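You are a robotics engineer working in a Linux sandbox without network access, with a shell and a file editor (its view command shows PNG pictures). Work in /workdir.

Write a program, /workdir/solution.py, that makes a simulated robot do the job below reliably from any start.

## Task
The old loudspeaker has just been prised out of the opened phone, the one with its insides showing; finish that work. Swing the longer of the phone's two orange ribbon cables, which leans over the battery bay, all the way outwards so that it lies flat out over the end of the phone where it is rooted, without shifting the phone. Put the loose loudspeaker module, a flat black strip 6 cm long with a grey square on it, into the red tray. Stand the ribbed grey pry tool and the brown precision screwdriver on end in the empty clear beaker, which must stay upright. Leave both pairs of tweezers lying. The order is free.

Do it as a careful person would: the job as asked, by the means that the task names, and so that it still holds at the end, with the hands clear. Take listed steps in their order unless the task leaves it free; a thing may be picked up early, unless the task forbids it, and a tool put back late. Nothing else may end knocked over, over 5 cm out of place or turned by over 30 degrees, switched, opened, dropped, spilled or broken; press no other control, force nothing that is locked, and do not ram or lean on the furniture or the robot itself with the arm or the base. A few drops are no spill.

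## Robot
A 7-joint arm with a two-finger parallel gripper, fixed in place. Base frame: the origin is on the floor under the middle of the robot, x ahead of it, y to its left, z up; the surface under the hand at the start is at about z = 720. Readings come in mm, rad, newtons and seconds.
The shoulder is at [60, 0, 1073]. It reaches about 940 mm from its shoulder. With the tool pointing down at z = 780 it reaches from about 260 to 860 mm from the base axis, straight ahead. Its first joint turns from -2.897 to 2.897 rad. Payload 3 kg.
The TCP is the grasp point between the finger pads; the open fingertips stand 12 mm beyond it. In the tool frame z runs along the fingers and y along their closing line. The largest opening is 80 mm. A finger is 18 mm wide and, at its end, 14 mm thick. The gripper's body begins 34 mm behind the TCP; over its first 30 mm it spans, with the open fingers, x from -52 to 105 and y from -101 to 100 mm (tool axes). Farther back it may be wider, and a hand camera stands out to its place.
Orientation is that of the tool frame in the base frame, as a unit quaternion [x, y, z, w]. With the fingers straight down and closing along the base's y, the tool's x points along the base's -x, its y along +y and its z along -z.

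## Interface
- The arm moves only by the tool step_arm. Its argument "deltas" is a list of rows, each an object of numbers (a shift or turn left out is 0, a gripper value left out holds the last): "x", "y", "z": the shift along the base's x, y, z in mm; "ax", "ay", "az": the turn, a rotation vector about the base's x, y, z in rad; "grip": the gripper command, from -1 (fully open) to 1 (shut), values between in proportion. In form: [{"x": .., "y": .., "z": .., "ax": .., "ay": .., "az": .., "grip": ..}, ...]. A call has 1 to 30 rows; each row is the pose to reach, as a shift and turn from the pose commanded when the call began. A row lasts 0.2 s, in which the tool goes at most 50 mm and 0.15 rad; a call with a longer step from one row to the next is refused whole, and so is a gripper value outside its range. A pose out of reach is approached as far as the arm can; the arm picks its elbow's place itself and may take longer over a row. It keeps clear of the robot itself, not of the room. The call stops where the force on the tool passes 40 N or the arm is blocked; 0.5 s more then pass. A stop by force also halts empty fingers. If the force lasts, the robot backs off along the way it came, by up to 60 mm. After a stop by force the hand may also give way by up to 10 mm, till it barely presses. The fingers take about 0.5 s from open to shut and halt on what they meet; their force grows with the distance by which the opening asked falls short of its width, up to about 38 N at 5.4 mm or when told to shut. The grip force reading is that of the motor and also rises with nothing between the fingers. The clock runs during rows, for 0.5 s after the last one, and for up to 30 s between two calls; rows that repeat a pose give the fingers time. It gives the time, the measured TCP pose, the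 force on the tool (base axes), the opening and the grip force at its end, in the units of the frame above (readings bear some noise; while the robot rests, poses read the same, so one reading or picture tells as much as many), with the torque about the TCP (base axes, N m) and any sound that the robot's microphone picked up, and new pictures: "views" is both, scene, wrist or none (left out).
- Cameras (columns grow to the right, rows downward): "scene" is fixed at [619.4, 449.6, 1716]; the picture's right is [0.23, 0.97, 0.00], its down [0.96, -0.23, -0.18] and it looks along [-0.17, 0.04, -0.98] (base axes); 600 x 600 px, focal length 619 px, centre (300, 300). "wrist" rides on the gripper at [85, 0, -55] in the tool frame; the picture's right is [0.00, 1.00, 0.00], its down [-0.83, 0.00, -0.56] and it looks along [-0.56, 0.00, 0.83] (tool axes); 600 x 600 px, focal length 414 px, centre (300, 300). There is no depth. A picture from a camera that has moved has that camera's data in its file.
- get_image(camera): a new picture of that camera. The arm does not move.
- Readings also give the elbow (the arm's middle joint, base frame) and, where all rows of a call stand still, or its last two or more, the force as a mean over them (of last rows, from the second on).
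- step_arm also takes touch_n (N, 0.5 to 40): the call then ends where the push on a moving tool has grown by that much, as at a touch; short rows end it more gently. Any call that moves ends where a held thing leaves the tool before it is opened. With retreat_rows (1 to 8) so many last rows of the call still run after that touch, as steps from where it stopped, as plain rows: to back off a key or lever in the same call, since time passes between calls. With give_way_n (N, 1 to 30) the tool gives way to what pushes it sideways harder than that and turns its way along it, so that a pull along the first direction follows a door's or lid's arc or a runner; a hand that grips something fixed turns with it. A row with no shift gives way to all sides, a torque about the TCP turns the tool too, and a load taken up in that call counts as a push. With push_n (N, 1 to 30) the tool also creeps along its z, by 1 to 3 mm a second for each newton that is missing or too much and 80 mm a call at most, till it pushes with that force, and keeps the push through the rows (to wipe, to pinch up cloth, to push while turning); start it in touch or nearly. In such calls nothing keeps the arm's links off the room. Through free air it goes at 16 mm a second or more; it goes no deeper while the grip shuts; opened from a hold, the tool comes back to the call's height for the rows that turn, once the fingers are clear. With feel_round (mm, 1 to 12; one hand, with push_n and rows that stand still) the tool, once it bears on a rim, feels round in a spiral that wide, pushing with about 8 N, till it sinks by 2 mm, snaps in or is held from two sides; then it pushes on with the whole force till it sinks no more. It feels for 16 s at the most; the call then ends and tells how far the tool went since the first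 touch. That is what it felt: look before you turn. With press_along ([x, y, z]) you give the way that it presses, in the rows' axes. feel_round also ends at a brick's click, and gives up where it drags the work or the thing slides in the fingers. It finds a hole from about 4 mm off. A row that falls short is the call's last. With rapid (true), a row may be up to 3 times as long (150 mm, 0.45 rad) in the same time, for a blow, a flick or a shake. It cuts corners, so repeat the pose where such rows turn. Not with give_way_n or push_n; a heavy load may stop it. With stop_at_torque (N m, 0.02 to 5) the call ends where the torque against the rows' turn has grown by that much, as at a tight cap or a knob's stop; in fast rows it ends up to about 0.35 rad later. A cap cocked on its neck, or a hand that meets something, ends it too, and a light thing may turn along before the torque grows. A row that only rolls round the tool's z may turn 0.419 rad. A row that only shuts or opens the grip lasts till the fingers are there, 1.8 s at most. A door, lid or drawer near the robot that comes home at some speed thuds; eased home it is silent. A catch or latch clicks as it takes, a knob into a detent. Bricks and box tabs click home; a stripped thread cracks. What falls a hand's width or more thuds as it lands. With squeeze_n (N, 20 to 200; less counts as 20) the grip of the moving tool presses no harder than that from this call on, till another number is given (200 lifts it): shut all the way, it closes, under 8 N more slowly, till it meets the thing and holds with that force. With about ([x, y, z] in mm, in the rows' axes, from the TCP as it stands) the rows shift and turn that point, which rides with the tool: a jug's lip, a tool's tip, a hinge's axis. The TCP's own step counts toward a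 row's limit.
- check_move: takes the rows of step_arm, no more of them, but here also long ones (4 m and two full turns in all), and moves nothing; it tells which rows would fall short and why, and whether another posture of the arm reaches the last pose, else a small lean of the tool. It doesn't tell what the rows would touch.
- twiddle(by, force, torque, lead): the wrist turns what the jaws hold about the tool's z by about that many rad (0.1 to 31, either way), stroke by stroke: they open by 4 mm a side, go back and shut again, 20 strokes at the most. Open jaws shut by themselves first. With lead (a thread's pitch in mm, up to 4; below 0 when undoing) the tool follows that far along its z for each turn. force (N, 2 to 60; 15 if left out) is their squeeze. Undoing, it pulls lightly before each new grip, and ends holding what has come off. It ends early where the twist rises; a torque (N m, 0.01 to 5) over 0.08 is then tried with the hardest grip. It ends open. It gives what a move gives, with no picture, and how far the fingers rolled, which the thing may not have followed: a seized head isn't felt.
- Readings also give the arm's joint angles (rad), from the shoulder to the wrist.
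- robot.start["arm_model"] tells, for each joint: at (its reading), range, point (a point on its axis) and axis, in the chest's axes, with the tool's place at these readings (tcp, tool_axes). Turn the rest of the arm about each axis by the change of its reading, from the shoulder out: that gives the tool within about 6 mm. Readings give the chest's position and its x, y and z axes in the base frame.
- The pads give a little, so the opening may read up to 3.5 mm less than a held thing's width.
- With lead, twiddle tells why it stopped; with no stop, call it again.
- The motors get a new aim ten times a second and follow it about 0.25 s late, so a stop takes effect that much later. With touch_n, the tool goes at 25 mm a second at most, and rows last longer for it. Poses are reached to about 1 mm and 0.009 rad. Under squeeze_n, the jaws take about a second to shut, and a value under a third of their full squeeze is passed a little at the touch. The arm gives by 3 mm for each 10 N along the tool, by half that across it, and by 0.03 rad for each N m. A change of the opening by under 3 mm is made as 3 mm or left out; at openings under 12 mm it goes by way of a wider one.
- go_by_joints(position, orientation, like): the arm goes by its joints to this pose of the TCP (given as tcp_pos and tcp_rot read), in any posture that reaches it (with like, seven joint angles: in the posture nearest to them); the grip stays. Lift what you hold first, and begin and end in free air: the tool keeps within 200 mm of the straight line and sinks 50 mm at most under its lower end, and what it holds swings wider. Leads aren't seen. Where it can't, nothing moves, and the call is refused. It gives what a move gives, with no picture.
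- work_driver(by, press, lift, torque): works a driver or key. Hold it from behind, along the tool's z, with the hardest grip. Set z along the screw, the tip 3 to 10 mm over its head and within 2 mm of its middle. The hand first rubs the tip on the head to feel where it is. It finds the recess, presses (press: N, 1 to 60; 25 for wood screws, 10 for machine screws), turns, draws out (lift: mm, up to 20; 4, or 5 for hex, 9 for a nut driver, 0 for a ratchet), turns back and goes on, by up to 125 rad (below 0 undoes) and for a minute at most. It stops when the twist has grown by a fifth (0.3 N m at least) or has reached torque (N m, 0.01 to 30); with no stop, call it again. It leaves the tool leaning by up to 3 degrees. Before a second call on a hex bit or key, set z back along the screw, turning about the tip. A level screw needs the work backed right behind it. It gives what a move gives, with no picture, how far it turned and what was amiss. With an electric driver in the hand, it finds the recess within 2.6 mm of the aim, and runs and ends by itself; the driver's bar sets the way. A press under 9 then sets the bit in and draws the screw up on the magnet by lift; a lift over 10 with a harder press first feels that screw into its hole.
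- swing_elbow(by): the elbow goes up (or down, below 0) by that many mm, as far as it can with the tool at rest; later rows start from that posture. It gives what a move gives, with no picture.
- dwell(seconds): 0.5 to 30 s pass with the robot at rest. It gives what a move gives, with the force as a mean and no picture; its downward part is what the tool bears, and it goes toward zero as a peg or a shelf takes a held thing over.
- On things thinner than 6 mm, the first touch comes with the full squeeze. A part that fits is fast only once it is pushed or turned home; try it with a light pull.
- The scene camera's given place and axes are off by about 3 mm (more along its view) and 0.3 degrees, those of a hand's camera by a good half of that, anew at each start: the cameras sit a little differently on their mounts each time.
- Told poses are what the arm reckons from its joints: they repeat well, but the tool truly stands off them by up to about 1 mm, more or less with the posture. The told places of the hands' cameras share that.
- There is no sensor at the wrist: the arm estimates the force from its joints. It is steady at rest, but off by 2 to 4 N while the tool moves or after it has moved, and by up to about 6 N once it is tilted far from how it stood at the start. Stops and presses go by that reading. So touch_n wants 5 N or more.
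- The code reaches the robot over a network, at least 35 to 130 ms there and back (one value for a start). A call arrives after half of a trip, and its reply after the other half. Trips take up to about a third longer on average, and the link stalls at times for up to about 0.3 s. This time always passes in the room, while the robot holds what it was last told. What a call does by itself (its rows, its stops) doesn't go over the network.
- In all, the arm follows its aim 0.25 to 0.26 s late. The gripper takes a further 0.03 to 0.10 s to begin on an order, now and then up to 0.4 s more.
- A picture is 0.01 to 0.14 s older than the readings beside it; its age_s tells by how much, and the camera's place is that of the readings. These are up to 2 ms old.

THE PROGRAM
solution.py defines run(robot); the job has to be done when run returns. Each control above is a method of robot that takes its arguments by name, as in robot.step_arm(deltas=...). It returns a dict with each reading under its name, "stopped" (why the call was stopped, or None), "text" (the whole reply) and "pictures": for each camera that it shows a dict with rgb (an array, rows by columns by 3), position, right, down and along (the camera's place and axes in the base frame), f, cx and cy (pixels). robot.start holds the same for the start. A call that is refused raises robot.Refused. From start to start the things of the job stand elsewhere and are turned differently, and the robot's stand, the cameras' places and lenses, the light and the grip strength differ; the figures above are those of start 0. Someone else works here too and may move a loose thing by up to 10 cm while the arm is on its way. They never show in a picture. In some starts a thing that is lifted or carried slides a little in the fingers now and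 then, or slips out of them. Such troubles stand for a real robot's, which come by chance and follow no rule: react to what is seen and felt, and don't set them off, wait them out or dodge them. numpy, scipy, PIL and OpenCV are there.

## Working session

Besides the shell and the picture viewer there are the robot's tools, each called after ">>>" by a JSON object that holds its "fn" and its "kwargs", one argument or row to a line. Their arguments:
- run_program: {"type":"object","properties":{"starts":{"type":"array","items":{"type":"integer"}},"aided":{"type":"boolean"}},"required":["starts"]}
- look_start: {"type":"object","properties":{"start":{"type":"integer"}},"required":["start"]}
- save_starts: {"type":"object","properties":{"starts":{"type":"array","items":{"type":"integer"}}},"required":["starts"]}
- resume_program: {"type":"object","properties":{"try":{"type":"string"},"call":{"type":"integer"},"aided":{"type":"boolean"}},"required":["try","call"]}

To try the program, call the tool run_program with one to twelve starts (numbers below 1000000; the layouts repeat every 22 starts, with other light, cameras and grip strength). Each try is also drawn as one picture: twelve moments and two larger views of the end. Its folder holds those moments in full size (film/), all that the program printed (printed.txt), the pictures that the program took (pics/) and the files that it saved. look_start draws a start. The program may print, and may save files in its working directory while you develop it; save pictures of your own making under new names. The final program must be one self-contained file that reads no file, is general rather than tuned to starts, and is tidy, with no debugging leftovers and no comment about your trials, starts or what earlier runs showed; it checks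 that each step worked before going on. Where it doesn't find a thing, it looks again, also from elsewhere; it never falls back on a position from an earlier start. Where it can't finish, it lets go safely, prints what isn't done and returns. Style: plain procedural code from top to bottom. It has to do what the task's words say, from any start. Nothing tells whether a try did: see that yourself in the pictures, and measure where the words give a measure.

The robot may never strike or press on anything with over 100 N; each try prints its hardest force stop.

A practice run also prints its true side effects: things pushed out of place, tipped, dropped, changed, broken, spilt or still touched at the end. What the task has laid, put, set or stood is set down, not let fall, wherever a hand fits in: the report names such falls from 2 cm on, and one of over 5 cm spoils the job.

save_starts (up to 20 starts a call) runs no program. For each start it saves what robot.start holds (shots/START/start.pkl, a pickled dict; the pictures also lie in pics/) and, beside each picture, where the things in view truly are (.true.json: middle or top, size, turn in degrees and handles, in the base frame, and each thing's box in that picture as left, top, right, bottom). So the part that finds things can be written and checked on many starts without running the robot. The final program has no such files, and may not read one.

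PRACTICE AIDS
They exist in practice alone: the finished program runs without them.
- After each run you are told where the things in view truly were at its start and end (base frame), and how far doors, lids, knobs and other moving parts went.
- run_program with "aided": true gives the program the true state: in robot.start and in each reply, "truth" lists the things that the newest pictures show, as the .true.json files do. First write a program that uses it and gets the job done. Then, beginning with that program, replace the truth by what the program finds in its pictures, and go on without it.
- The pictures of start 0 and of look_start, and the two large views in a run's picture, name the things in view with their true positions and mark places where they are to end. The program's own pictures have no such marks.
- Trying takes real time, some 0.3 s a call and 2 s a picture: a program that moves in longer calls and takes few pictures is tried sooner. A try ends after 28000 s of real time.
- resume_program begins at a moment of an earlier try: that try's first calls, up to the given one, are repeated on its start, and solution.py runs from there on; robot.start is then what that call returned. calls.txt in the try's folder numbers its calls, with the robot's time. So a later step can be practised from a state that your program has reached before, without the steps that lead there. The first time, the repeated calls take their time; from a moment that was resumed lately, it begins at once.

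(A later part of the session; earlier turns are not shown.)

```bash
cd /workdir; cat > tmp/base.py <<'E'
import numpy as np, cv2, pickle
from scipy.spatial.transform import Rotation as Rot
S={}
def pose():
    r=S['r']; return np.array(r['tcp_pos'],float), Rot.from_quat(r['tcp_rot']).as_matrix()
def down(yaw,tilt=0.0):
    # yaw: direction in which the camera looks (from the camera to the fingers); tilt leans the fingers that way
    d=np.array([np.cos(yaw),np.sin(yaw),0.]); up=np.array([0,0,1.])
    z=-up*np.cos(tilt)+d*np.sin(tilt); y=np.cross(up,d); x=np.cross(y,z)
    return np.column_stack([x,y,z])
def move(robot,p,R=None,grip=None,step=40,turn=0.12,views='none',**kw):
    p0,R0=pose(); p=np.array(p,float)
    if R is None: R=R0
    rv=Rot.from_matrix(R@R0.T).as_rotvec(); d=p-p0
    n=int(max(1,np.ceil(np.linalg.norm(d)/step),np.ceil(np.linalg.norm(rv)/turn)))
    if n>30:
        move(robot,p0+d/2,Rot.from_rotvec(rv/2).as_matrix()@R0,grip,step,turn,**kw)
        return move(robot,p,R,grip,step,turn,views,**kw)
    rows=[]
    for i in range(1,n+1):
        a=d*i/n; b=rv*i/n
        row=dict(x=a[0],y=a[1],z=a[2],ax=b[0],ay=b[1],az=b[2])
        if grip is not None: row['grip']=grip
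        rows.append({k:float(v) for k,v in row.items()})
    if views!='none': kw['views']=views
    S['r']=robot.step_arm(deltas=rows,**kw)
    r=S['r']; print('move',np.round(p,1),'->',r['tcp_pos'],r['stopped'],'F',r['ft_force'],'op',r['opening'],'q',r['joint angles'])
    return r
def snap(robot,name,cam='wrist'):
    r=robot.get_image(camera=cam)
    pickle.dump({k:v for k,v in r.items()},open(name+'.pkl','wb'))
    return r
def cam_at(robot,target,dist,yaw,tilt):
    R=down(yaw,tilt); al=R@np.array([-0.5638,0,0.8259]); c=np.array(target)-al*dist
    return move(robot,c-R@np.array([85,0,-55.]),R)
E
cat tmp/base.py > solution.py; cat >> solution.py <<'E'
def run(robot):
    S['r']=robot.start
    T={t['name']:t for t in robot.start['truth']} if isinstance(robot.start['truth'],list) else None
    if T is None: print(robot.start['truth'])
    ph=np.array([395,470,725.])
    cam_at(robot,ph,260,0,-0.45); r=snap(robot,'a0'); print(r.keys()); print(r['text']); print(r.get('truth'))
    cam_at(robot,ph,170,0,-0.3); snap(robot,'a1')
    cam_at(robot,ph+[20,-10,10],170,0,0.2); snap(robot,'a2')
    cam_at(robot,ph+[20,-10,10],170,1.5,0.0); snap(robot,'a3')
    tl=np.array([405,655,725.])
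    cam_at(robot,tl,260,1.0,-0.3); snap(robot,'a4')
    cam_at(robot,tl,170,1.5,-0.3); snap(robot,'a5')
    cam_at(robot,[537,500,720],300,0.7,-0.2); snap(robot,'a6')
    cam_at(robot,[624,571,780],260,0.7,0.2); snap(robot,'a7')
E
```

```text
(no output)
```

>>> {"fn": "run_program", "kwargs": {
  "starts": [0],
  "aided": true
}}

```text
start 0: the program ran to its end; ended at 16 s after 16 calls; force stops 0; side effects: none; picture: runs/003_start0/film.png
truly, at the start (base frame, mm): wide orange flat cable middle [421.0, 450.0, 734.0], turned to 158.0 degrees (shut 0.0, open 180.0); old loudspeaker module middle [537.0, 500.0, 722.0], turned -90.0 degrees; red job tray middle [635.0, 330.0, 745.0], turned -90.0 degrees; ribbed pry tool middle [401.0, 685.0, 724.0], turned 171.0 degrees; clear water beaker middle [624.0, 571.0, 778.0], turned -81.0 degrees; precision screwdriver middle [438.0, 644.0, 726.0], turned -37.0 degrees; ports drawer middle [599.0, 117.0, 839.0], slid to 0.0 (shut 0.0, open 105.0); cameras drawer middle [599.0, 30.0, 839.0], slid to 0.0 (shut 0.0, open 105.0); brackets drawer middle [599.0, 117.0, 788.0], slid to 0.0 (shut 0.0, open 105.0); small parts cabinet middle [595.0, 30.0, 798.0], turned 90.0 degrees; trays drawer middle [599.0, 30.0, 788.0], slid to 0.0 (shut 0.0, open 105.0); scrap drawer middle [599.0, 117.0, 737.0], slid to 0.0 (shut 0.0, open 105.0); old phone battery pull tab middle [486.0, 306.0, 722.0], turned to -9.0 degrees (shut -9.0, open 180.0); old phone battery middle [458.0, 334.0, 722.0], turned -136.0 degrees; screws drawer middle [599.0, 30.0, 737.0], slid to 0.0 (shut 0.0, open 105.0); old phone battery lead middle [480.0, 385.0, 723.0], turned to -0.1 degrees (shut -10.0, open 170.0)
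truly, at the end (base frame, mm): old loudspeaker module middle [537.0, 500.0, 722.0], turned -90.0 degrees; red job tray middle [635.0, 330.0, 745.0], turned -90.0 degrees; ribbed pry tool middle [401.0, 685.0, 724.0], turned 171.0 degrees; clear water beaker middle [624.0, 571.0, 778.0], turned -81.0 degrees; precision screwdriver middle [438.0, 644.0, 726.0], turned -37.0 degrees; small steel bracket middle [492.0, 520.0, 720.0], turned -90.0 degrees; swivel cap middle [485.0, 609.0, 728.0], turned to 0.0 degrees (shut 0.0, open 360.0); white pry card middle [519.0, 613.0, 720.0], turned -90.0 degrees; tiny black screw middle [433.0, 596.0, 721.0], turned 37.0 degrees; blue flux box middle [561.0, 694.0, 750.0], turned -46.0 degrees; sim eject pin middle [467.0, 656.0, 720.0], turned -90.0 degrees; solder paste box middle [528.0, 714.0, 738.0], turned -115.0 degrees; fine tweezer leaf middle [385.0, 618.0, 724.0], turned to 8.2 degrees (shut 0.0, open 8.0); fine tweezers middle [393.0, 625.0, 724.0], turned 1.0 degrees; old phone battery middle [458.0, 334.0, 722.0], turned -136.0 degrees; navy tin lid middle [499.0, 733.0, 736.0], turned -90.0 degrees
truly, parts that move: wide orange flat cable turns from 0 (shut) to 180 (open) degrees: 158 at the start, 158 to 158 on the way, 158 at the end; ports drawer slides from 0 (shut) to 105 (open) mm: 0 at the start, 0 to 0 on the way, 0 at the end; cameras drawer slides from 0 (shut) to 105 (open) mm: 0 at the start, 0 to 0 on the way, 0 at the end; brackets drawer slides from 0 (shut) to 105 (open) mm: 0 at the start, 0 to 0 on the way, 0 at the end; trays drawer slides from 0 (shut) to 105 (open) mm: 0 at the start, 0 to 0 on the way, 0 at the end; scrap drawer slides from 0 (shut) to 105 (open) mm: 0 at the start, 0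 to 0 on the way, 0 at the end; old phone battery pull tab turns from -9 (shut) to 180 (open) degrees: -9 at the start, -9 to -9 on the way, -9 at the end; screws drawer slides from 0 (shut) to 105 (open) mm: 0 at the start, 0 to 0 on the way, 0 at the end
': [423.0, 490.0, 753.0], 'now': -11.0, 'shut_open': [-25.0, 1.0]}, {'name': 'wide cable middle', 'centre': [423.0, 478.0, 747.0], 'moves': 'turns', 'axis': [-1.0, 0.02, 0.06], 'pivot': [422.0, 467.0, 740.0], 'now': -7.1, 'shut_open': [-25.0, 1.0]}, {'name': 'opened phone', 'centre': [396.0, 483.0, 724.0], 'size': [151.0, 74.0, 7.0], 'yaw': -92.0, 'tilt': 0, 'foot_top_z': [720.0, 727.0]}, {'name': 'short brown flat cable', 'centre': [371.0, 456.0, 723.0], 'moves': 'turns', 'axis': [1.0, -0.03, 0.0], 'pivot': [395.0, 435.0, 723.0], 'now': -0.0, 'shut_open': [0.0, 100.0]}, {'name': 'front camera module', 'centre': [480.0, 456.0, 722.0], 'size': [12.0, 8.0, 4.0], 'yaw': -57.0, 'tilt': 0, 'foot_top_z': [720.0, 724.0]}, {'name': 'small steel bracket', 'centre': [492.0, 520.0, 720.0], 'size': [16.0, 11.0, 1.0], 'yaw': -90.0, 'tilt': 0, 'foot_top_z': [720.0, 721.0]}, {'name': 'old phone battery lead', 'centre': [480.0, 385.0, 723.0], 'moves': 'turns', 'axis': [0.7, -0.71, 0.0], 'pivot': [487.0, 363.0, 723.0], 'now': -0.1, 'shut_open': [-10.0, 170.0]}, {'name': 'old phone battery', 'centre': [458.0, 334.0, 722.0], 'size': [81.0, 58.0, 4.0], 'yaw': -136.0, 'tilt': 0, 'foot_top_z': [720.0, 724.0]}, {'name': 'fine tweezer leaf', 'centre': [385.0, 618.0, 724.0], 'moves': 'turns', 'axis': [0.0, 0.0, -1.0], 'pivot': [345.0, 624.0, 724.0], 'now': 8.2, 'shut_open': [0.0, 8.0]}, {'name': 'swivel cap', 'centre': [485.0, 609.0, 728.0], 'moves': 'turns', 'axis': [0.8, -0.6, 0.02], 'pivot': [487.0, 607.0, 728.0], 'now': 0.0, 'shut_open': [0.0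, 360.0]}]
move [409.9 470.  809.8] -> [409.5, 469.6, 809.9] None F [1.0, -0.3, 0.3] op 80.0 q [0.702, 0.606, 0.188, 1.915, 0.162, 0.836, 0.747]
move [387.4 460.  816.5] -> [387.8, 460.3, 816.7] None F [0.2, -0.3, -0.3] op 80.0 q [1.1, 0.456, -0.14, 2.231, -0.29, 0.353, 1.239]
move [414.2 449.2 820.4] -> [414.3, 449.0, 820.2] None F [-0.9, 0.5, -0.4] op 80.0 q [0.536, 0.508, 0.354, 2.126, -0.335, 0.555, -0.368]
move [398.7 645.2 895.8] -> [398.2, 645.0, 896.3] None F [0.3, 0.4, 0.4] op 80.0 q [0.948, 1.059, 0.279, 0.843, -0.206, 1.562, 0.161]
move [406.1 669.8 809.8] -> [401.8, 660.8, 834.6] None F [-0.8, 0.3, 0.4] op 80.0 q [1.073, 1.381, 0.171, 0.393, -0.236, 1.667, -0.204]
move [503.2 471.5 925.6] -> [503.4, 471.7, 925.8] None F [0.3, 0.5, 0.0] op 80.0 q [0.677, 0.569, 0.161, 1.611, -0.063, 1.164, 0.152]
move [553.6 511.7 924.3] -> [553.3, 511.9, 925.2] None F [0.1, -0.2, 0.5] op 80.0 q [0.696, 0.564, 0.126, 1.716, -0.147, 0.67, 0.202]
```

```bash
cd /workdir; ls runs/003_start0 runs/003_start0/pics; head -c 2500 runs/003_start0/printed.txt; cat runs/003_start0/calls.txt | head -20; python3 - <<'E'
import pickle,cv2,numpy as np
ims=[];seen={}
for i in range(8):
    r=pickle.load(open(f'runs/003_start0/a{i}.pkl','rb'))
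    ims.append(r['pictures']['wrist']['rgb'][:,:,::-1])
    for t in r['truth']: seen[t['name']]=t
cv2.imwrite('tmp/a.png',np.vstack([np.hstack(ims[:2]),np.hstack(ims[2:4])]))
cv2.imwrite('tmp/b.png',np.vstack([np.hstack(ims[4:6]),np.hstack(ims[6:8])]))
for t in seen.values(): print({k:v for k,v in t.items() if k!='box'})
E
```

```text
runs/003_start0:
a0.pkl
a1.pkl
a2.pkl
a3.pkl
a4.pkl
a5.pkl
a6.pkl
a7.pkl
calls.txt
film
film.png
pics
printed.txt
solution.py

runs/003_start0/pics:
000_scene.json
000_scene.png
000_wrist.json
000_wrist.png
002_wrist.json
002_wrist.png
004_wrist.json
004_wrist.png
007_wrist.json
007_wrist.png
009_wrist.json
009_wrist.png
012_wrist.json
012_wrist.png
014_wrist.json
014_wrist.png
016_wrist.json
016_wrist.png
019_wrist.json
019_wrist.png
move [409.  470.  895.6] -> [409.3, 470.2, 895.6] None F [0.2, 0.2, -0.1] op 80.0 q [0.635, 0.506, 0.227, 1.822, 0.244, 1.14, 0.714]
dict_keys(['stopped', 'text', 'taken', 'truth', 'pictures'])
taken
[{'name': 'wide orange flat cable', 'centre': [421.0, 450.0, 734.0], 'moves': 'turns', 'axis': [-0.99, -0.13, 0.0], 'pivot': [421.0, 433.0, 727.0], 'now': 158.0, 'shut_open': [0.0, 180.0]}, {'name': 'old loudspeaker module', 'centre': [537.0, 500.0, 722.0], 'size': [21.0, 59.0, 3.0], 'yaw': -90.0, 'tilt': 0, 'foot_top_z': [720.0, 723.0]}, {'name': 'red job tray', 'centre': [635.0, 330.0, 745.0], 'size': [190.0, 240.0, 50.0], 'yaw': -90.0, 'tilt': 0, 'foot_top_z': [720.0, 770.0]}, {'name': 'ribbed pry tool', 'centre': [401.0, 685.0, 724.0], 'size': [160.0, 9.0, 9.0], 'yaw': 171.0, 'tilt': 0, 'foot_top_z': [720.0, 729.0]}, {'name': 'clear water beaker', 'centre': [624.0, 571.0, 778.0], 'size': [80.0, 78.0, 115.0], 'yaw': -81.0, 'tilt': 0, 'foot_top_z': [720.0, 835.0]}, {'name': 'precision screwdriver', 'centre': [438.0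, 644.0, 726.0], 'size': [109.0, 12.0, 12.0], 'yaw': -37.0, 'tilt': 1, 'foot_top_z': [719.0, 734.0]}, {'name': 'wide cable plug', 'centre': [424.0, 504.0, 764.0], 'moves': 'turns', 'axis': [-1.0, 0.02, 0.06], 'pivot': [423.0, 490.0, 753.0], 'now': -11.0, 'shut_open': [-25.0, 1.0]}, {'name': 'wide cable middle', 'centre': [423.0, 478.0, 747.0], 'moves': 'turns', 'axis': [-1.0, 0.02, 0.06], 'pivot': [422.0, 467.0, 740.0], 'now': -7.1, 'shut_open': [-25.0, 1.0]}, {'name': 'opened phone', 'centre': [396.0, 483.0, 724.0], 'size': [151.0, 74.0, 7.0], 'yaw': -92.0, 'tilt': 0, 'foot_top_z': [720.0, 727.0]}, {'name': 'short brown flat cable', 'centre': [371.0, 456.0, 723.0], 'moves': 'turns', 'axis': [1.0, -0.03, 0.0], 'pivot': [395.0, 435.0, 723.0], 'now': -0.0, 'shut_open': [0.0, 100.0]}, {'name': 'front camera module', 'centre': [480.0, 456.0, 722.0], 'size': [12.0, 8.0, 4.0], 'yaw': -57.0, 'tilt': 0, 'foot_top_z': [720.0, 724.0]}, {'name': 'small steel bracket', 'centre': [492.0, 520.0, 720.0], 'size': [16.0, 11.0, 1.0], 'yaw': -90.0, 'tilt': 0, 'foot_top_z': [720.0, 721.0]}, {'name': 'old phone battery lead', 'centre': [480.0, 385.0, 723.0], 'moves': 'turns', 'axis': [0.7, -0.71, 0.0], 'pivot': [487.0, 363.0, 723.0], 'now': -0.1, 'shut_open': [-10.0, 170.0]}, {'name': 'old phone battery', 'centre': [458.0, 334.0, 722.0], 'size': [81.0, 58.0, 4.0], 'yaw': -136.0, 'tilt': 0, 'foot_top_z': [720.0, 724.0]}, {'name': 'fine tweezer leaf', 'centre': [385.0, 61 2.4 s step_arm
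2 2.5 s get_image
3 3.7 s step_arm
4 3.8 s get_image
5 5.4 s step_arm
6 5.5 s get_image
7 8.7 s step_arm
8 8.7 s get_image
9 10.6 s step_arm
10 10.7 s get_image
11 12.1 s step_arm
12 12.2 s get_image
13 14.6 s step_arm
14 14.7 s get_image
15 16.2 s step_arm
16 16.3 s get_image
{'name': 'wide orange flat cable', 'centre': [421.0, 450.0, 734.0], 'moves': 'turns', 'axis': [-0.99, -0.13, 0.0], 'pivot': [421.0, 433.0, 727.0], 'now': 158.0, 'shut_open': [0.0, 180.0]}
{'name': 'old loudspeaker module', 'centre': [537.0, 500.0, 722.0], 'size': [21.0, 59.0, 3.0], 'yaw': -90.0, 'tilt': 0, 'foot_top_z': [720.0, 723.0]}
{'name': 'red job tray', 'centre': [635.0, 330.0, 745.0], 'size': [190.0, 240.0, 50.0], 'yaw': -90.0, 'tilt': 0, 'foot_top_z': [720.0, 770.0]}
{'name': 'ribbed pry tool', 'centre': [401.0, 685.0, 724.0], 'size': [160.0, 9.0, 9.0], 'yaw': 171.0, 'tilt': 0, 'foot_top_z': [720.0, 729.0]}
{'name': 'clear water beaker', 'centre': [624.0, 571.0, 778.0], 'size': [80.0, 78.0, 115.0], 'yaw': -81.0, 'tilt': 0, 'foot_top_z': [720.0, 835.0]}
{'name': 'precision screwdriver', 'centre': [438.0, 644.0, 726.0], 'size': [109.0, 12.0, 12.0], 'yaw': -37.0, 'tilt': 1, 'foot_top_z': [719.0, 734.0]}
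{'name': 'wide cable plug', 'centre': [424.0, 504.0, 764.0], 'moves': 'turns', 'axis': [-1.0, 0.02, 0.06], 'pivot': [423.0, 490.0, 753.0], 'now': -11.0, 'shut_open': [-25.0, 1.0]}
{'name': 'wide cable middle', 'centre': [423.0, 478.0, 747.0], 'moves': 'turns', 'axis': [-1.0, 0.02, 0.06], 'pivot': [422.0, 467.0, 740.0], 'now': -7.1, 'shut_open': [-25.0, 1.0]}
{'name': 'opened phone', 'centre': [396.0, 483.0, 724.0], 'size': [151.0, 74.0, 7.0], 'yaw': -92.0, 'tilt': 0, 'foot_top_z': [720.0, 727.0]}
{'name': 'short brown flat cable', 'centre': [371.0, 456.0, 723.0], 'moves': 'turns', 'axis': [1.0, -0.03, 0.0], 'pivot': [395.0, 435.0, 723.0], 'now': -0.0, 'shut_open': [0.0, 100.0]}
{'name': 'front camera module', 'centre': [480.0, 456.0, 722.0], 'size': [12.0, 8.0, 4.0], 'yaw': -57.0, 'tilt': 0, 'foot_top_z': [720.0, 724.0]}
{'name': 'small steel bracket', 'centre': [492.0, 520.0, 720.0], 'size': [16.0, 11.0, 1.0], 'yaw': -90.0, 'tilt': 0, 'foot_top_z': [720.0, 721.0]}
{'name': 'old phone battery lead', 'centre': [480.0, 385.0, 723.0], 'moves': 'turns', 'axis': [0.7, -0.71, 0.0], 'pivot': [487.0, 363.0, 723.0], 'now': -0.1, 'shut_open': [-10.0, 170.0]}
{'name': 'old phone battery', 'centre': [458.0, 334.0, 722.0], 'size': [81.0, 58.0, 4.0], 'yaw': -136.0, 'tilt': 0, 'foot_top_z': [720.0, 724.0]}
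{'name': 'fine tweezer leaf', 'centre': [385.0, 618.0, 724.0], 'moves': 'turns', 'axis': [0.0, 0.0, -1.0], 'pivot': [345.0, 624.0, 724.0], 'now': 8.2, 'shut_open': [0.0, 8.0]}
{'name': 'swivel cap', 'centre': [485.0, 609.0, 728.0], 'moves': 'turns', 'axis': [0.8, -0.6, 0.02], 'pivot': [487.0, 607.0, 728.0], 'now': 0.0, 'shut_open': [0.0, 360.0]}
{'name': 'tiny black screw', 'centre': [433.0, 596.0, 721.0], 'size': [3.0, 3.0, 4.0], 'yaw': 37.0, 'tilt': 79, 'foot_top_z': [719.0, 723.0]}
{'name': 'old phone battery pull tab', 'centre': [486.0, 306.0, 722.0], 'moves': 'turns', 'axis': [-0.71, -0.7, 0.0], 'pivot': [477.0, 312.0, 724.0], 'now': -9.0, 'shut_open': [-9.0, 180.0]}
{'name': 'perforated tweezer leaf', 'centre': [391.0, 657.0, 726.0], 'moves': 'turns', 'axis': [0.55, 0.84, 0.0], 'pivot': [437.0, 627.0, 721.0], 'now': 1.7, 'shut_open': [0.0, 2.0]}
{'name': 'perforated tweezers', 'centre': [383.0, 662.0, 723.0], 'size': [142.0, 11.0, 1.0], 'yaw': 147.0, 'tilt': 2, 'foot_top_z': [720.0, 727.0]}
{'name': 'fine tweezers', 'centre': [393.0, 625.0, 724.0], 'size': [108.0, 8.0, 1.0], 'yaw': 1.0, 'tilt': 90, 'foot_top_z': [720.0, 728.0]}
{'name': 'sim eject pin', 'centre': [467.0, 656.0, 720.0], 'size': [27.0, 17.0, 1.0], 'yaw': -90.0, 'tilt': 0, 'foot_top_z': [720.0, 721.0]}
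{'name': 'old blue toothbrush', 'centre': [397.0, 754.0, 727.0], 'size': [36.0, 165.0, 14.0], 'yaw': -90.0, 'tilt': 2, 'foot_top_z': [719.0, 735.0]}
{'name': 'navy tin lid', 'centre': [499.0, 733.0, 736.0], 'size': [27.0, 26.0, 7.0], 'yaw': -90.0, 'tilt': 0, 'foot_top_z': [732.0, 739.0]}
{'name': 'navy tip cleaner tin', 'centre': [499.0, 733.0, 730.0], 'size': [22.0, 22.0, 11.0], 'yaw': -90.0, 'tilt': 0, 'foot_top_z': [725.0, 736.0]}
{'name': 'black pry card', 'centre': [489.0, 733.0, 720.0], 'size': [81.0, 56.0, 1.0], 'yaw': -90.0, 'tilt': 0, 'foot_top_z': [720.0, 721.0]}
{'name': 'white pry card', 'centre': [519.0, 613.0, 720.0], 'size': [43.0, 42.0, 0.0], 'yaw': -90.0, 'tilt': 0, 'foot_top_z': [720.0, 720.0]}
{'name': 'blue flux box', 'centre': [561.0, 694.0, 750.0], 'size': [15.0, 62.0, 50.0], 'yaw': -46.0, 'tilt': 0, 'foot_top_z': [724.0, 775.0]}
```

View /workdir/tmp/a.png

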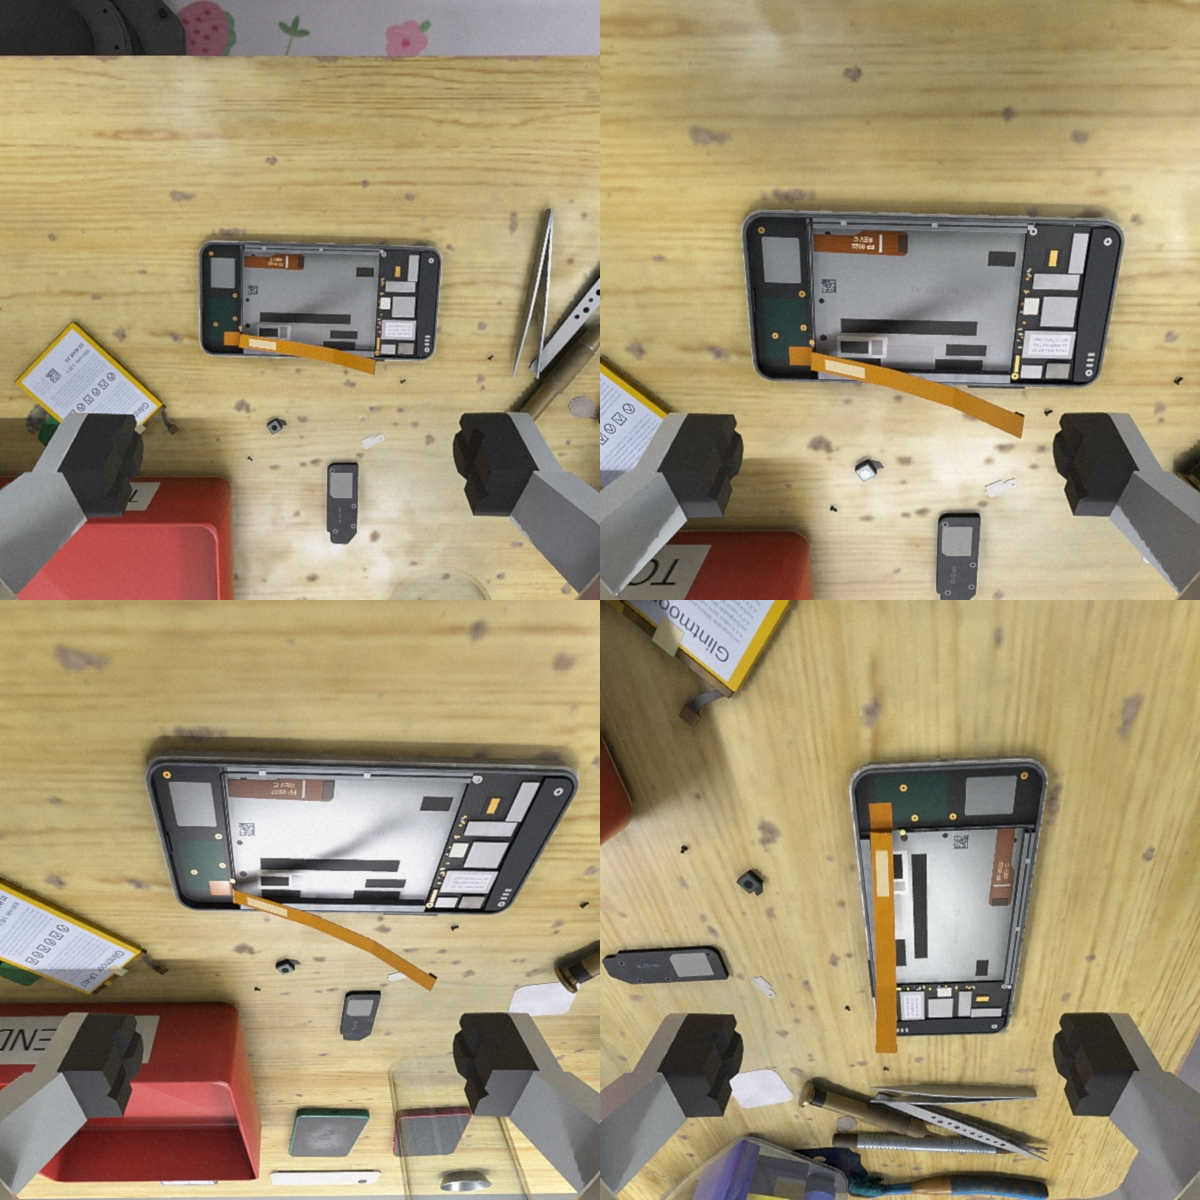

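View /workdir/tmp/b.png

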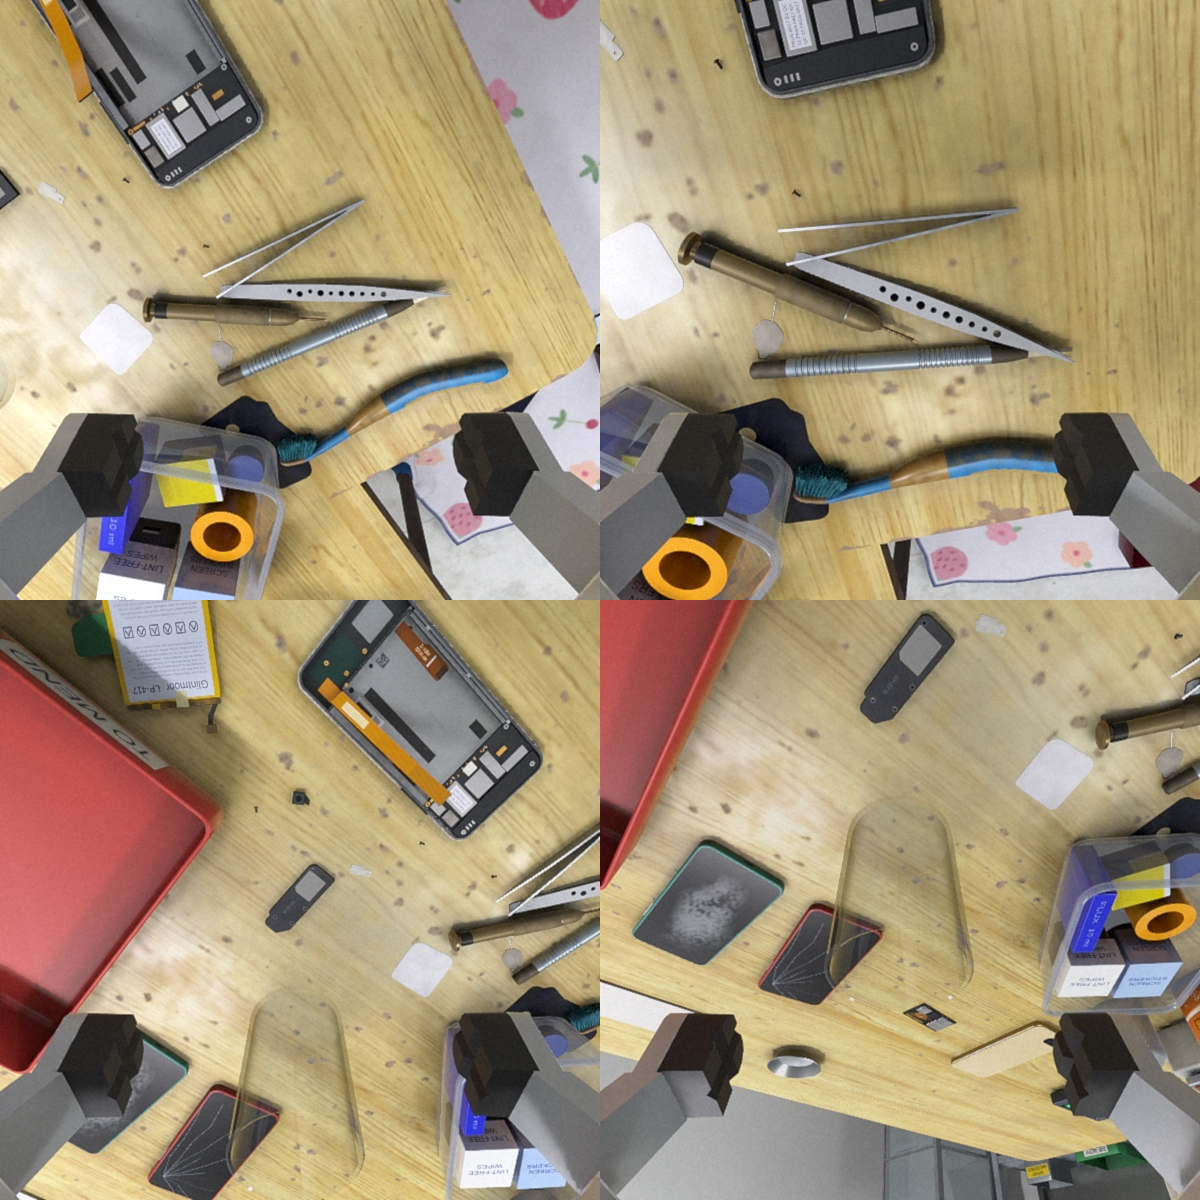

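```bash
cd /workdir; cat tmp/base.py > solution.py; cat >> solution.py <<'E'
def touch(robot,xy,R,z0,name):
    move(robot,[xy[0],xy[1],max(z0+30,pose()[0][2])],R)
    move(robot,[xy[0],xy[1],z0],R)
    r=move(robot,[xy[0],xy[1],715],R,step=4,touch_n=5)
    p,Rm=pose()
    print('TOUCH',name,'height %.1f'%(p[2]-720),'up in tool',np.round(Rm[2],3),'F',r['ft_force'],'T',r['wrist_torque'],r['stopped'])
    print(r['text'])
    move(robot,[xy[0],xy[1],z0+40],R)
def run(robot):
    S['r']=robot.start
    c=robot.start['pictures']['scene']
    print(c['position'],c['along'])
    xy=[590,190]
    move(robot,[590,190,900],down(0),grip=-0.25)
    for t in [0,10,20,30,40,50,60]:
        a=np.radians(t)
        z0=720+8+max(12*np.cos(a)+9*np.sin(a),52*np.sin(a)-34*np.cos(a))
        touch(robot,xy,down(np.radians(-170),-a),z0,'back%d'%t)
    move(robot,[590,190,900],down(-1.5))
    for t in [10,20,30]:
        a=np.radians(t)
        z0=720+8+max(12*np.cos(a)+9*np.sin(a),105*np.sin(a)-34*np.cos(a))
        touch(robot,xy,down(0,a),z0,'cam%d'%t)
    for t in [10,20,30,40]:
        a=np.radians(t)
        z0=720+8+max(12*np.cos(a)+29*np.sin(a),101*np.sin(a)-34*np.cos(a))
        touch(robot,xy,Rot.from_rotvec([0,-a,0]).as_matrix()@down(-np.pi/2),z0,'side%d'%t)
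    move(robot,[590,190,1000],down(-np.pi/2))
    for i,(p,R) in enumerate([([640,160,1330],down(0,1.5)),([640,160,1330],Rot.from_rotvec([1.57,0,0]).as_matrix()@down(0,1.57))]):
        try:
            S['r']=robot.go_by_joints(position=p,orientation=list(Rot.from_matrix(R).as_quat())); print(S['r']['text'])
            snap(robot,'h%d'%i,'scene'); snap(robot,'w%d'%i)
        except robot.Refused as e: print(e)
    print(robot.check_move(deltas=[dict(x=500)]))
E
```

```text
(no output)
```

>>> {"fn": "run_program", "kwargs": {
  "starts": [2]
}}

```text
start 2: the program ran to its end; ended at 112 s after 92 calls; force stops 1, the hardest at 40 N; side effects: none; picture: runs/004_start2/film.png
truly, at the start (base frame, mm): wide orange flat cable middle [421.0, 350.0, 734.0], turned to 158.0 degrees (shut 0.0, open 180.0); old loudspeaker module middle [537.0, 400.0, 722.0], turned -90.0 degrees; red job tray middle [818.0, 195.0, 745.0], turned 175.0 degrees; ribbed pry tool middle [401.0, 585.0, 724.0], turned 171.0 degrees; clear water beaker middle [643.0, 481.0, 778.0], turned -167.0 degrees; precision screwdriver middle [438.0, 544.0, 726.0], turned -37.0 degrees; wide cable plug middle [424.0, 404.0, 764.0], turned to -11.0 degrees (shut -25.0, open 1.0); wide cable middle middle [423.0, 378.0, 747.0], turned to -7.1 degrees (shut -25.0, open 1.0); short brown flat cable middle [371.0, 356.0, 723.0], turned to -0.0 degrees (shut 0.0, open 100.0); opened phone middle [396.0, 383.0, 724.0], turned -92.0 degrees; fine tweezer leaf middle [385.0, 518.0, 724.0], turned to 8.2 degrees (shut 0.0, open 8.0); fine tweezers middle [393.0, 525.0, 724.0], turned 1.0 degrees; perforated tweezer leaf middle [391.0, 557.0, 726.0], turned to 1.7 degrees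 (shut 0.0, open 2.0); perforated tweezers middle [383.0, 562.0, 723.0], turned 147.0 degrees
truly, at the end (base frame, mm): wide orange flat cable middle [421.0, 350.0, 734.0], turned to 158.0 degrees (shut 0.0, open 180.0); old loudspeaker module middle [537.0, 400.0, 722.0], turned -90.0 degrees; red job tray middle [818.0, 195.0, 745.0], turned 175.0 degrees; ribbed pry tool middle [401.0, 585.0, 724.0], turned 171.0 degrees; clear water beaker middle [643.0, 481.0, 778.0], turned -167.0 degrees; precision screwdriver middle [438.0, 544.0, 726.0], turned -37.0 degrees
truly, parts that move: wide orange flat cable turns from 0 (shut) to 180 (open) degrees: 158 at the start, 158 to 158 on the way, 158 at the end; wide cable plug turns from -25 (shut) to 1 (open) degrees: -11 at the start, -11 to -11 on the way, -11 at the end; wide cable middle turns from -25 (shut) to 1 (open) degrees: -7.1 at the start, -7.1 to -7.1 on the way, -7.1 at the end; short brown flat cable turns from 0 (shut) to 100 (open) degrees: -0 at the start, -0 to -0 on the way, -0 at the end; fine tweezer leaf turns from 0 (shut) to 8 (open) degrees: 8.2 at the start, 8.2 to 8.2 on the way, 8.2 at the end; perforated tweezer leaf turns from 0 (shut) to 2 (open) degrees: 1.7 at the start, 1.7 to 1.7 on the way, 1.7 at the end; ports drawer slides from 0 (shut) to 105 (open) mm: 0 at the start, 0 to 0 on the way, 0 at the end; old phone battery pull tab turns from -9 (shut) to 180 (open) degrees: -9 at the start, -9 to -9 on the way, -9 at the end
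 by as much as was asked; the commanded pose now lies on the row's line, as far along as the tool got F [-0.1, -2.5, 0.0] op 50.2 q [1.695, 1.391, -1.037, 2.143, 2.372, 0.464, 0.62]
TOUCH side40 height 33.4 up in tool [ 0.002  0.642 -0.767] F [-0.1, -2.5, 0.0] T [0.08, -0.09, -0.07] stopped in row 5: the force on the tool changed by as much as was asked; the commanded pose now lies on the row's line, as far along as the tool got
clock: 96.7
tcp_pos: [589.8, 190.5, 753.4]
tcp_rot: [0.665, 0.664, 0.242, 0.241]
ft_force: [-0.1, -2.5, 0.0]
wrist_torque: [0.08, -0.09, -0.07]
opening: 50.2
grasp_force: 0.0
joint angles: [1.695, 1.391, -1.037, 2.143, 2.372, 0.464, 0.62]
elbow: [91.0, 325.0, 1087.8]
joints allow a turn about the tool's z of: [2.443, -4.538]
chest position: [-0.0, 0.1, 1072.9]
chest axes: [[1.0, 0.0, 0.0], [0.0, 1.0, 0.0], [0.0, 0.0, 1.0]]
stops so far: 1, the hardest at 40 N
stopped in row 5: the force on the tool changed by as much as was asked; the commanded pose now lies on the row's line, as far along as the tool got
move [590.  190.  806.9] -> [590.2, 189.6, 806.8] None F [-1.0, -1.4, -1.9] op 50.2 q [1.723, 1.262, -1.107, 2.217, 2.239, 0.45, 0.632]
move [ 590.  190. 1000.] -> [590.2, 190.4, 1000.2] None F [-0.2, -0.2, -0.5] op 50.2 q [1.665, 0.855, -1.546, 2.035, 0.909, 1.251, 1.323]
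clock: 104.6
tcp_pos: [640.2, 160.4, 1329.5]
tcp_rot: [-0.001, 0.731, 0.001, 0.683]
ft_force: [0.0, -3.4, -3.8]
wrist_torque: [-0.05, -0.35, 0.21]
opening: 50.2
grasp_force: 0.0
joint angles: [1.351, -0.529, -0.894, 2.149, -2.157, 0.628, 1.833]
elbow: [98.0, -125.8, 1371.9]
chest position: [-0.0, 0.1, 1072.9]
chest axes: [[1.0, 0.0, 0.0], [0.0, 1.0, 0.0], [0.0, 0.0, 1.0]]
stops so far: 1, the hardest at 40 N
clock: 111.2
tcp_pos: [640.1, 159.9, 1330.2]
tcp_rot: [0.499, 0.501, 0.499, 0.501]
ft_force: [0.6, -2.8, -3.0]
wrist_torque: [-0.19, -0.3, 0.16]
opening: 50.2
grasp_force: 0.0
joint angles: [0.188, -0.278, 0.056, 2.079, -2.307, 0.33, -2.365]
elbow: [51.8, 3.2, 1399.2]
chest position: [-0.0, 0.1, 1072.9]
chest axes: [[1.0, 0.0, 0.0], [0.0, 1.0, 0.0], [0.0, 0.0, 1.0]]
stops so far: 1, the hardest at 40 N
{'stopped': None, 'text': 'would fall short: row 1 (row 1: joint 7 at its end (1 is at the shoulder); short by 191.0 mm and 0.0 rad; no clear posture reaches the last pose from here)', 'would fall short': 'row 1 (row 1: joint 7 at its end (1 is at the shoulder); short by 191.0 mm and 0.0 rad; no clear posture reaches the last pose from here)', 'pictures': {}}
```

```bash
cd /workdir; grep -E "^(TOUCH|move)" runs/004_start2/printed.txt | cut -c1-210 | sed 's/; the commanded.*got//' | awk '/TOUCH/ || !/None/'; python3 - <<'E'
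import pickle,cv2,numpy as np
ims=[pickle.load(open(f'runs/004_start2/{n}.pkl','rb'))['pictures'] for n in ['h0','h1']]
ims=[list(p.values())[0] for p in ims]
print({k:v for k,v in ims[0].items() if k!='rgb'})
cv2.imwrite('tmp/a.png',np.hstack([p['rgb'][:,:,::-1] for p in ims]))
E
```

```text
TOUCH back0 height 109.4 up in tool [ 0.033 -0.027 -0.999] F [0.4, -1.5, -0.6] T [0.12, -0.02, -0.02] None
TOUCH back10 height 108.6 up in tool [ 0.033 -0.027 -0.999] F [0.9, -1.8, -0.1] T [0.13, -0.04, -0.09] None
TOUCH back20 height 107.3 up in tool [ 0.052 -0.028 -0.998] F [0.8, -0.5, -0.7] T [0.24, 0.0, -0.09] None
TOUCH back30 height 102.1 up in tool [ 0.137 -0.016 -0.99 ] F [0.5, -0.7, -0.1] T [0.02, -0.05, -0.13] None
move [590. 190. 715.] -> [590.0, 191.1, 733.8] stopped in row 4: the force on the tool changed by as much as was asked F [-0.5, -0.5,
TOUCH back40 height 13.8 up in tool [ 0.64  -0.003 -0.768] F [-0.5, -0.5, 0.5] T [-0.04, -0.06, -0.09] stopped in row 4: the force on the tool changed by as much as was asked; the commanded pose now lies on the
move [590. 190. 715.] -> [589.8, 190.7, 732.9] stopped in row 5: the force on the tool changed by as much as was asked F [-1.0, -2.9,
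TOUCH back50 height 12.9 up in tool [ 0.769  0.002 -0.64 ] F [-1.0, -2.9, -0.4] T [0.12, -0.08, 0.11] stopped in row 5: the force on the tool changed by as much as was asked; the commanded pose now lies on the 
TOUCH back60 height 59.8 up in tool [ 0.829  0.001 -0.559] F [0.0, -1.8, -0.4] T [0.03, -0.09, 0.04] None
move [590. 190. 715.] -> [590.1, 189.7, 732.1] stopped in row 4: the force on the tool changed by as much as was asked F [0.0, -0.4, 
TOUCH cam10 height 12.1 up in tool [-0.177 -0.004 -0.984] F [0.0, -0.4, 0.9] T [0.02, -0.09, 0.0] stopped in row 4: the force on the tool changed by as much as was asked; the commanded pose now lies on the row'
move [590. 190. 715.] -> [589.2, 190.2, 733.2] stopped in row 5: the force on the tool changed by as much as was asked F [-1.5, -1.5,
TOUCH cam20 height 13.2 up in tool [-0.344  0.001 -0.939] F [-1.5, -1.5, 1.3] T [0.12, -0.12, -0.04] stopped in row 5: the force on the tool changed by as much as was asked; the commanded pose now lies on the r
move [590. 190. 715.] -> [589.2, 191.0, 733.7] stopped in row 7: the force on the tool passed its limit at 40 N (the readings are from after the stop); the commanded pose is now the measured one F [-0.6, -1.9, 
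TOUCH cam30 height 13.7 up in tool [-0.5   -0.002 -0.866] F [-0.6, -1.9, -0.5] T [0.05, -0.06, 0.02] stopped in row 7: the force on the tool passed its limit at 40 N (the readings are from after the stop); the 
move [590. 190. 715.] -> [590.4, 189.9, 738.0] stopped in row 4: the force on the tool changed by as much as was asked F [-0.2, -0.6,
TOUCH side10 height 18.0 up in tool [-0.002  0.176 -0.984] F [-0.2, -0.6, -0.6] T [0.02, -0.08, -0.14] stopped in row 4: the force on the tool changed by as much as was asked; the commanded pose now lies on the
move [590. 190. 715.] -> [589.9, 190.1, 743.8] stopped in row 3: the force on the tool changed by as much as was asked F [0.3, -0.3, 
TOUCH side20 height 23.8 up in tool [ 0.002  0.339 -0.941] F [0.3, -0.3, -0.4] T [-0.09, -0.01, -0.09] stopped in row 3: the force on the tool changed by as much as was asked; the commanded pose now lies on the
move [590. 190. 715.] -> [589.7, 191.0, 749.0] stopped in row 3: the force on the tool changed by as much as was asked F [-1.1, -0.8,
TOUCH side30 height 29.0 up in tool [ 0.001  0.501 -0.865] F [-1.1, -0.8, -0.3] T [-0.12, 0.05, -0.03] stopped in row 3: the force on the tool changed by as much as was asked; the commanded pose now lies on the
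move [590. 190. 715.] -> [589.8, 190.5, 753.4] stopped in row 5: the force on the tool changed by as much as was asked F [-0.1, -2.5,
TOUCH side40 height 33.4 up in tool [ 0.002  0.642 -0.767] F [-0.1, -2.5, 0.0] T [0.08, -0.09, -0.07] stopped in row 5: the force on the tool changed by as much as was asked; the commanded pose now lies on the 
{'position': array([ 556.5,  116.3, 1818. ]), 'right': array([0.9922, 0.1247, 0.    ]), 'down': array([ 0.1214, -0.9653, -0.2311]), 'along': array([-0.0288,  0.2293, -0.9729]), 'f': 634.8, 'cx': 300.0, 'cy': 300.0, 'age_s': 0.049}
```

View /workdir/tmp/a.png

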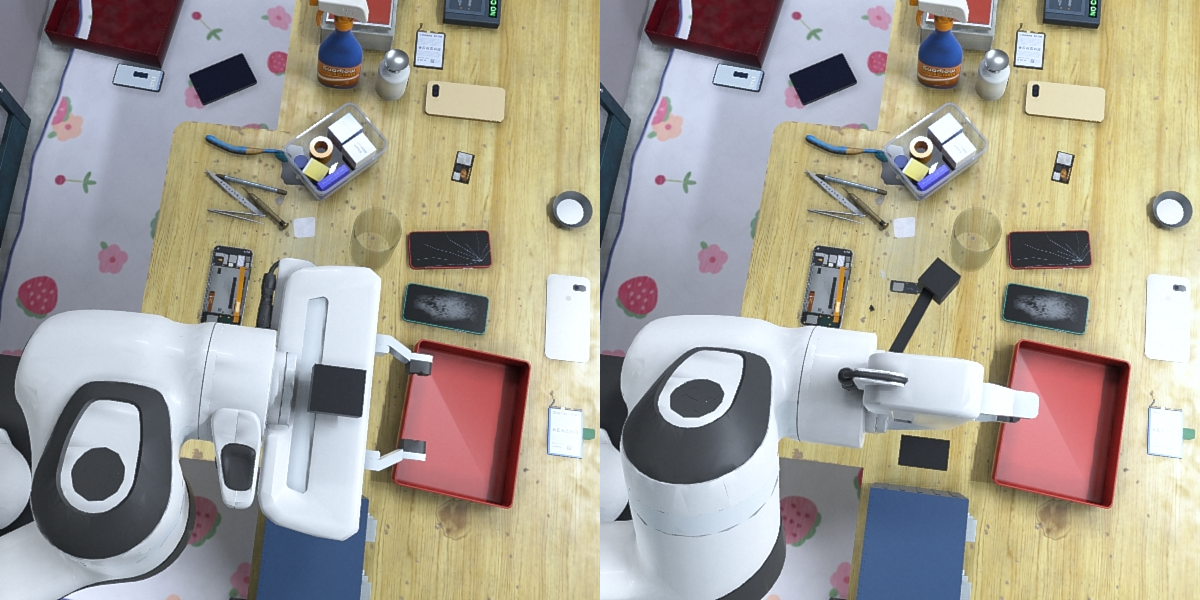

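```bash
cd /workdir; cat > tmp/handgeo.py <<'E'
import pickle,cv2,numpy as np
from scipy.spatial.transform import Rotation as Rot
def proj(c,P):
    d=P-c['position']; z=d@c['along']
    return np.stack([c['cx']+c['f']*(d@c['right'])/z,c['cy']+c['f']*(d@c['down'])/z],-1)
out=[]
for n,p,q,ax,off in [('h0',[640.2,160.4,1329.5],[-0.001,0.731,0.001,0.683],1,0),('h1',[640.1,159.9,1330.2],[0.499,0.501,0.499,0.501],0,0)]:
    c=list(pickle.load(open(f'runs/004_start2/{n}.pkl','rb'))['pictures'].values())[0]
    R=Rot.from_quat(q).as_matrix(); print(R.round(2))
    s=2.5
    zz,uu=np.meshgrid(np.arange(-200,40,1/s),np.arange(-130,130,1/s))
    P=np.zeros(zz.shape+(3,)); P[...,2]=zz; P[...,ax]=uu
    uv=proj(c,P@R.T+p).astype(np.float32)
    im=cv2.remap(c['rgb'][:,:,::-1].copy(),uv[...,0]-.5,uv[...,1]-.5,cv2.INTER_CUBIC)
    for z in range(-200,40,20):
        cv2.line(im,(int((z+200)*s),0),(int((z+200)*s),im.shape[0]),(0,255,0) if z else (0,0,255),1); cv2.putText(im,str(z),(int((z+200)*s),12),0,.4,(0,0,255),1)
    for u in range(-120,130,20):
        cv2.line(im,(0,int((u+130)*s)),(im.shape[1],int((u+130)*s)),(0,255,0) if u else (0,0,255),1); cv2.putText(im,str(u),(0,int((u+130)*s)),0,.4,(0,0,255),1)
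    out.append(im)
cv2.imwrite('tmp/a.png',np.hstack(out))
E
python3 tmp/handgeo.py
```

```text
[[-0.07 -0.    1.  ]
 [-0.    1.    0.  ]
 [-1.    0.   -0.07]]
[[ 0.  0.  1.]
 [ 1.  0.  0.]
 [-0.  1.  0.]]
```

View /workdir/tmp/a.png

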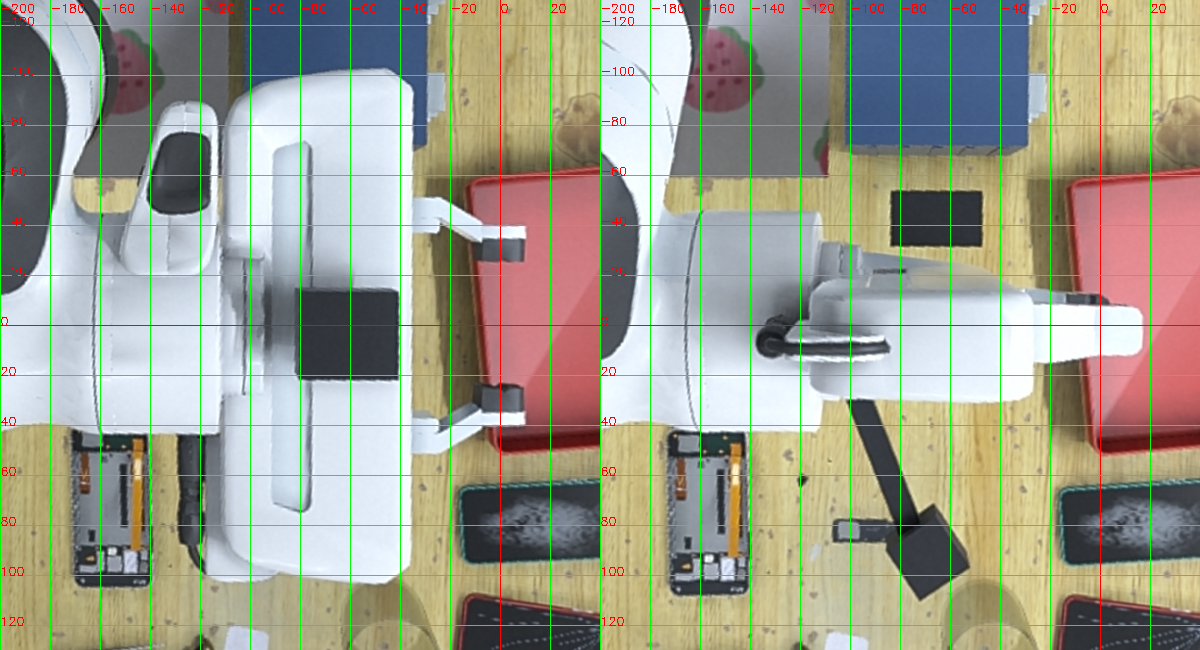

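```bash
cd /workdir; cat > tmp/lib.py <<'E'
import pickle,cv2,numpy as np
from scipy.spatial.transform import Rotation as Rot
def proj(c,P):
    d=np.asarray(P,float)-c['position']; z=d@c['along']
    return np.stack([c['cx']+c['f']*(d@c['right'])/z,c['cy']+c['f']*(d@c['down'])/z],-1)
def load(p):
    return list(pickle.load(open(p,'rb'))['pictures'].values())[0]
def top(c,x0,x1,y0,y1,z,s,grid=20):
    yy,xx=np.meshgrid(np.arange(y0,y1,1/s),np.arange(x0,x1,1/s))
    uv=proj(c,np.stack([xx,yy,np.full_like(xx,z)],-1)).astype(np.float32)
    im=cv2.remap(c['rgb'][:,:,::-1].copy(),uv[...,0]-.5,uv[...,1]-.5,cv2.INTER_CUBIC)
    if grid:
      for x in range(x0,x1,grid):
        cv2.putText(im,str(x),(0,int((x-x0)*s)),0,.4,(0,0,255),1)
        for y in range(y0,y1,grid): cv2.circle(im,(int((y-y0)*s),int((x-x0)*s)),1,(0,0,255),-1)
      for y in range(y0,y1,grid): cv2.putText(im,str(y),(int((y-y0)*s),12),0,.4,(0,0,255),1)
    return im
E
python3 - <<'E'
import sys; sys.path.insert(0,'tmp')
from lib import *
c=load('runs/003_start0/a5.pkl')
a=top(c,310,520,590,730,725,4.2,10)
w=load('runs/003_start0/a6.pkl')['rgb'][:,:,::-1]
b=cv2.resize(np.vstack([w[400:530,40:170],w[400:530,430:560]]),None,fx=3.39,fy=3.39,interpolation=cv2.INTER_CUBIC)
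b=np.clip((b/255.)**0.6*255,0,255).astype(np.uint8)
b=cv2.resize(b,(b.shape[1],a.shape[0]))
cv2.imwrite('tmp/a.png',np.hstack([a,b]))
E
```

```text
(no output)
```

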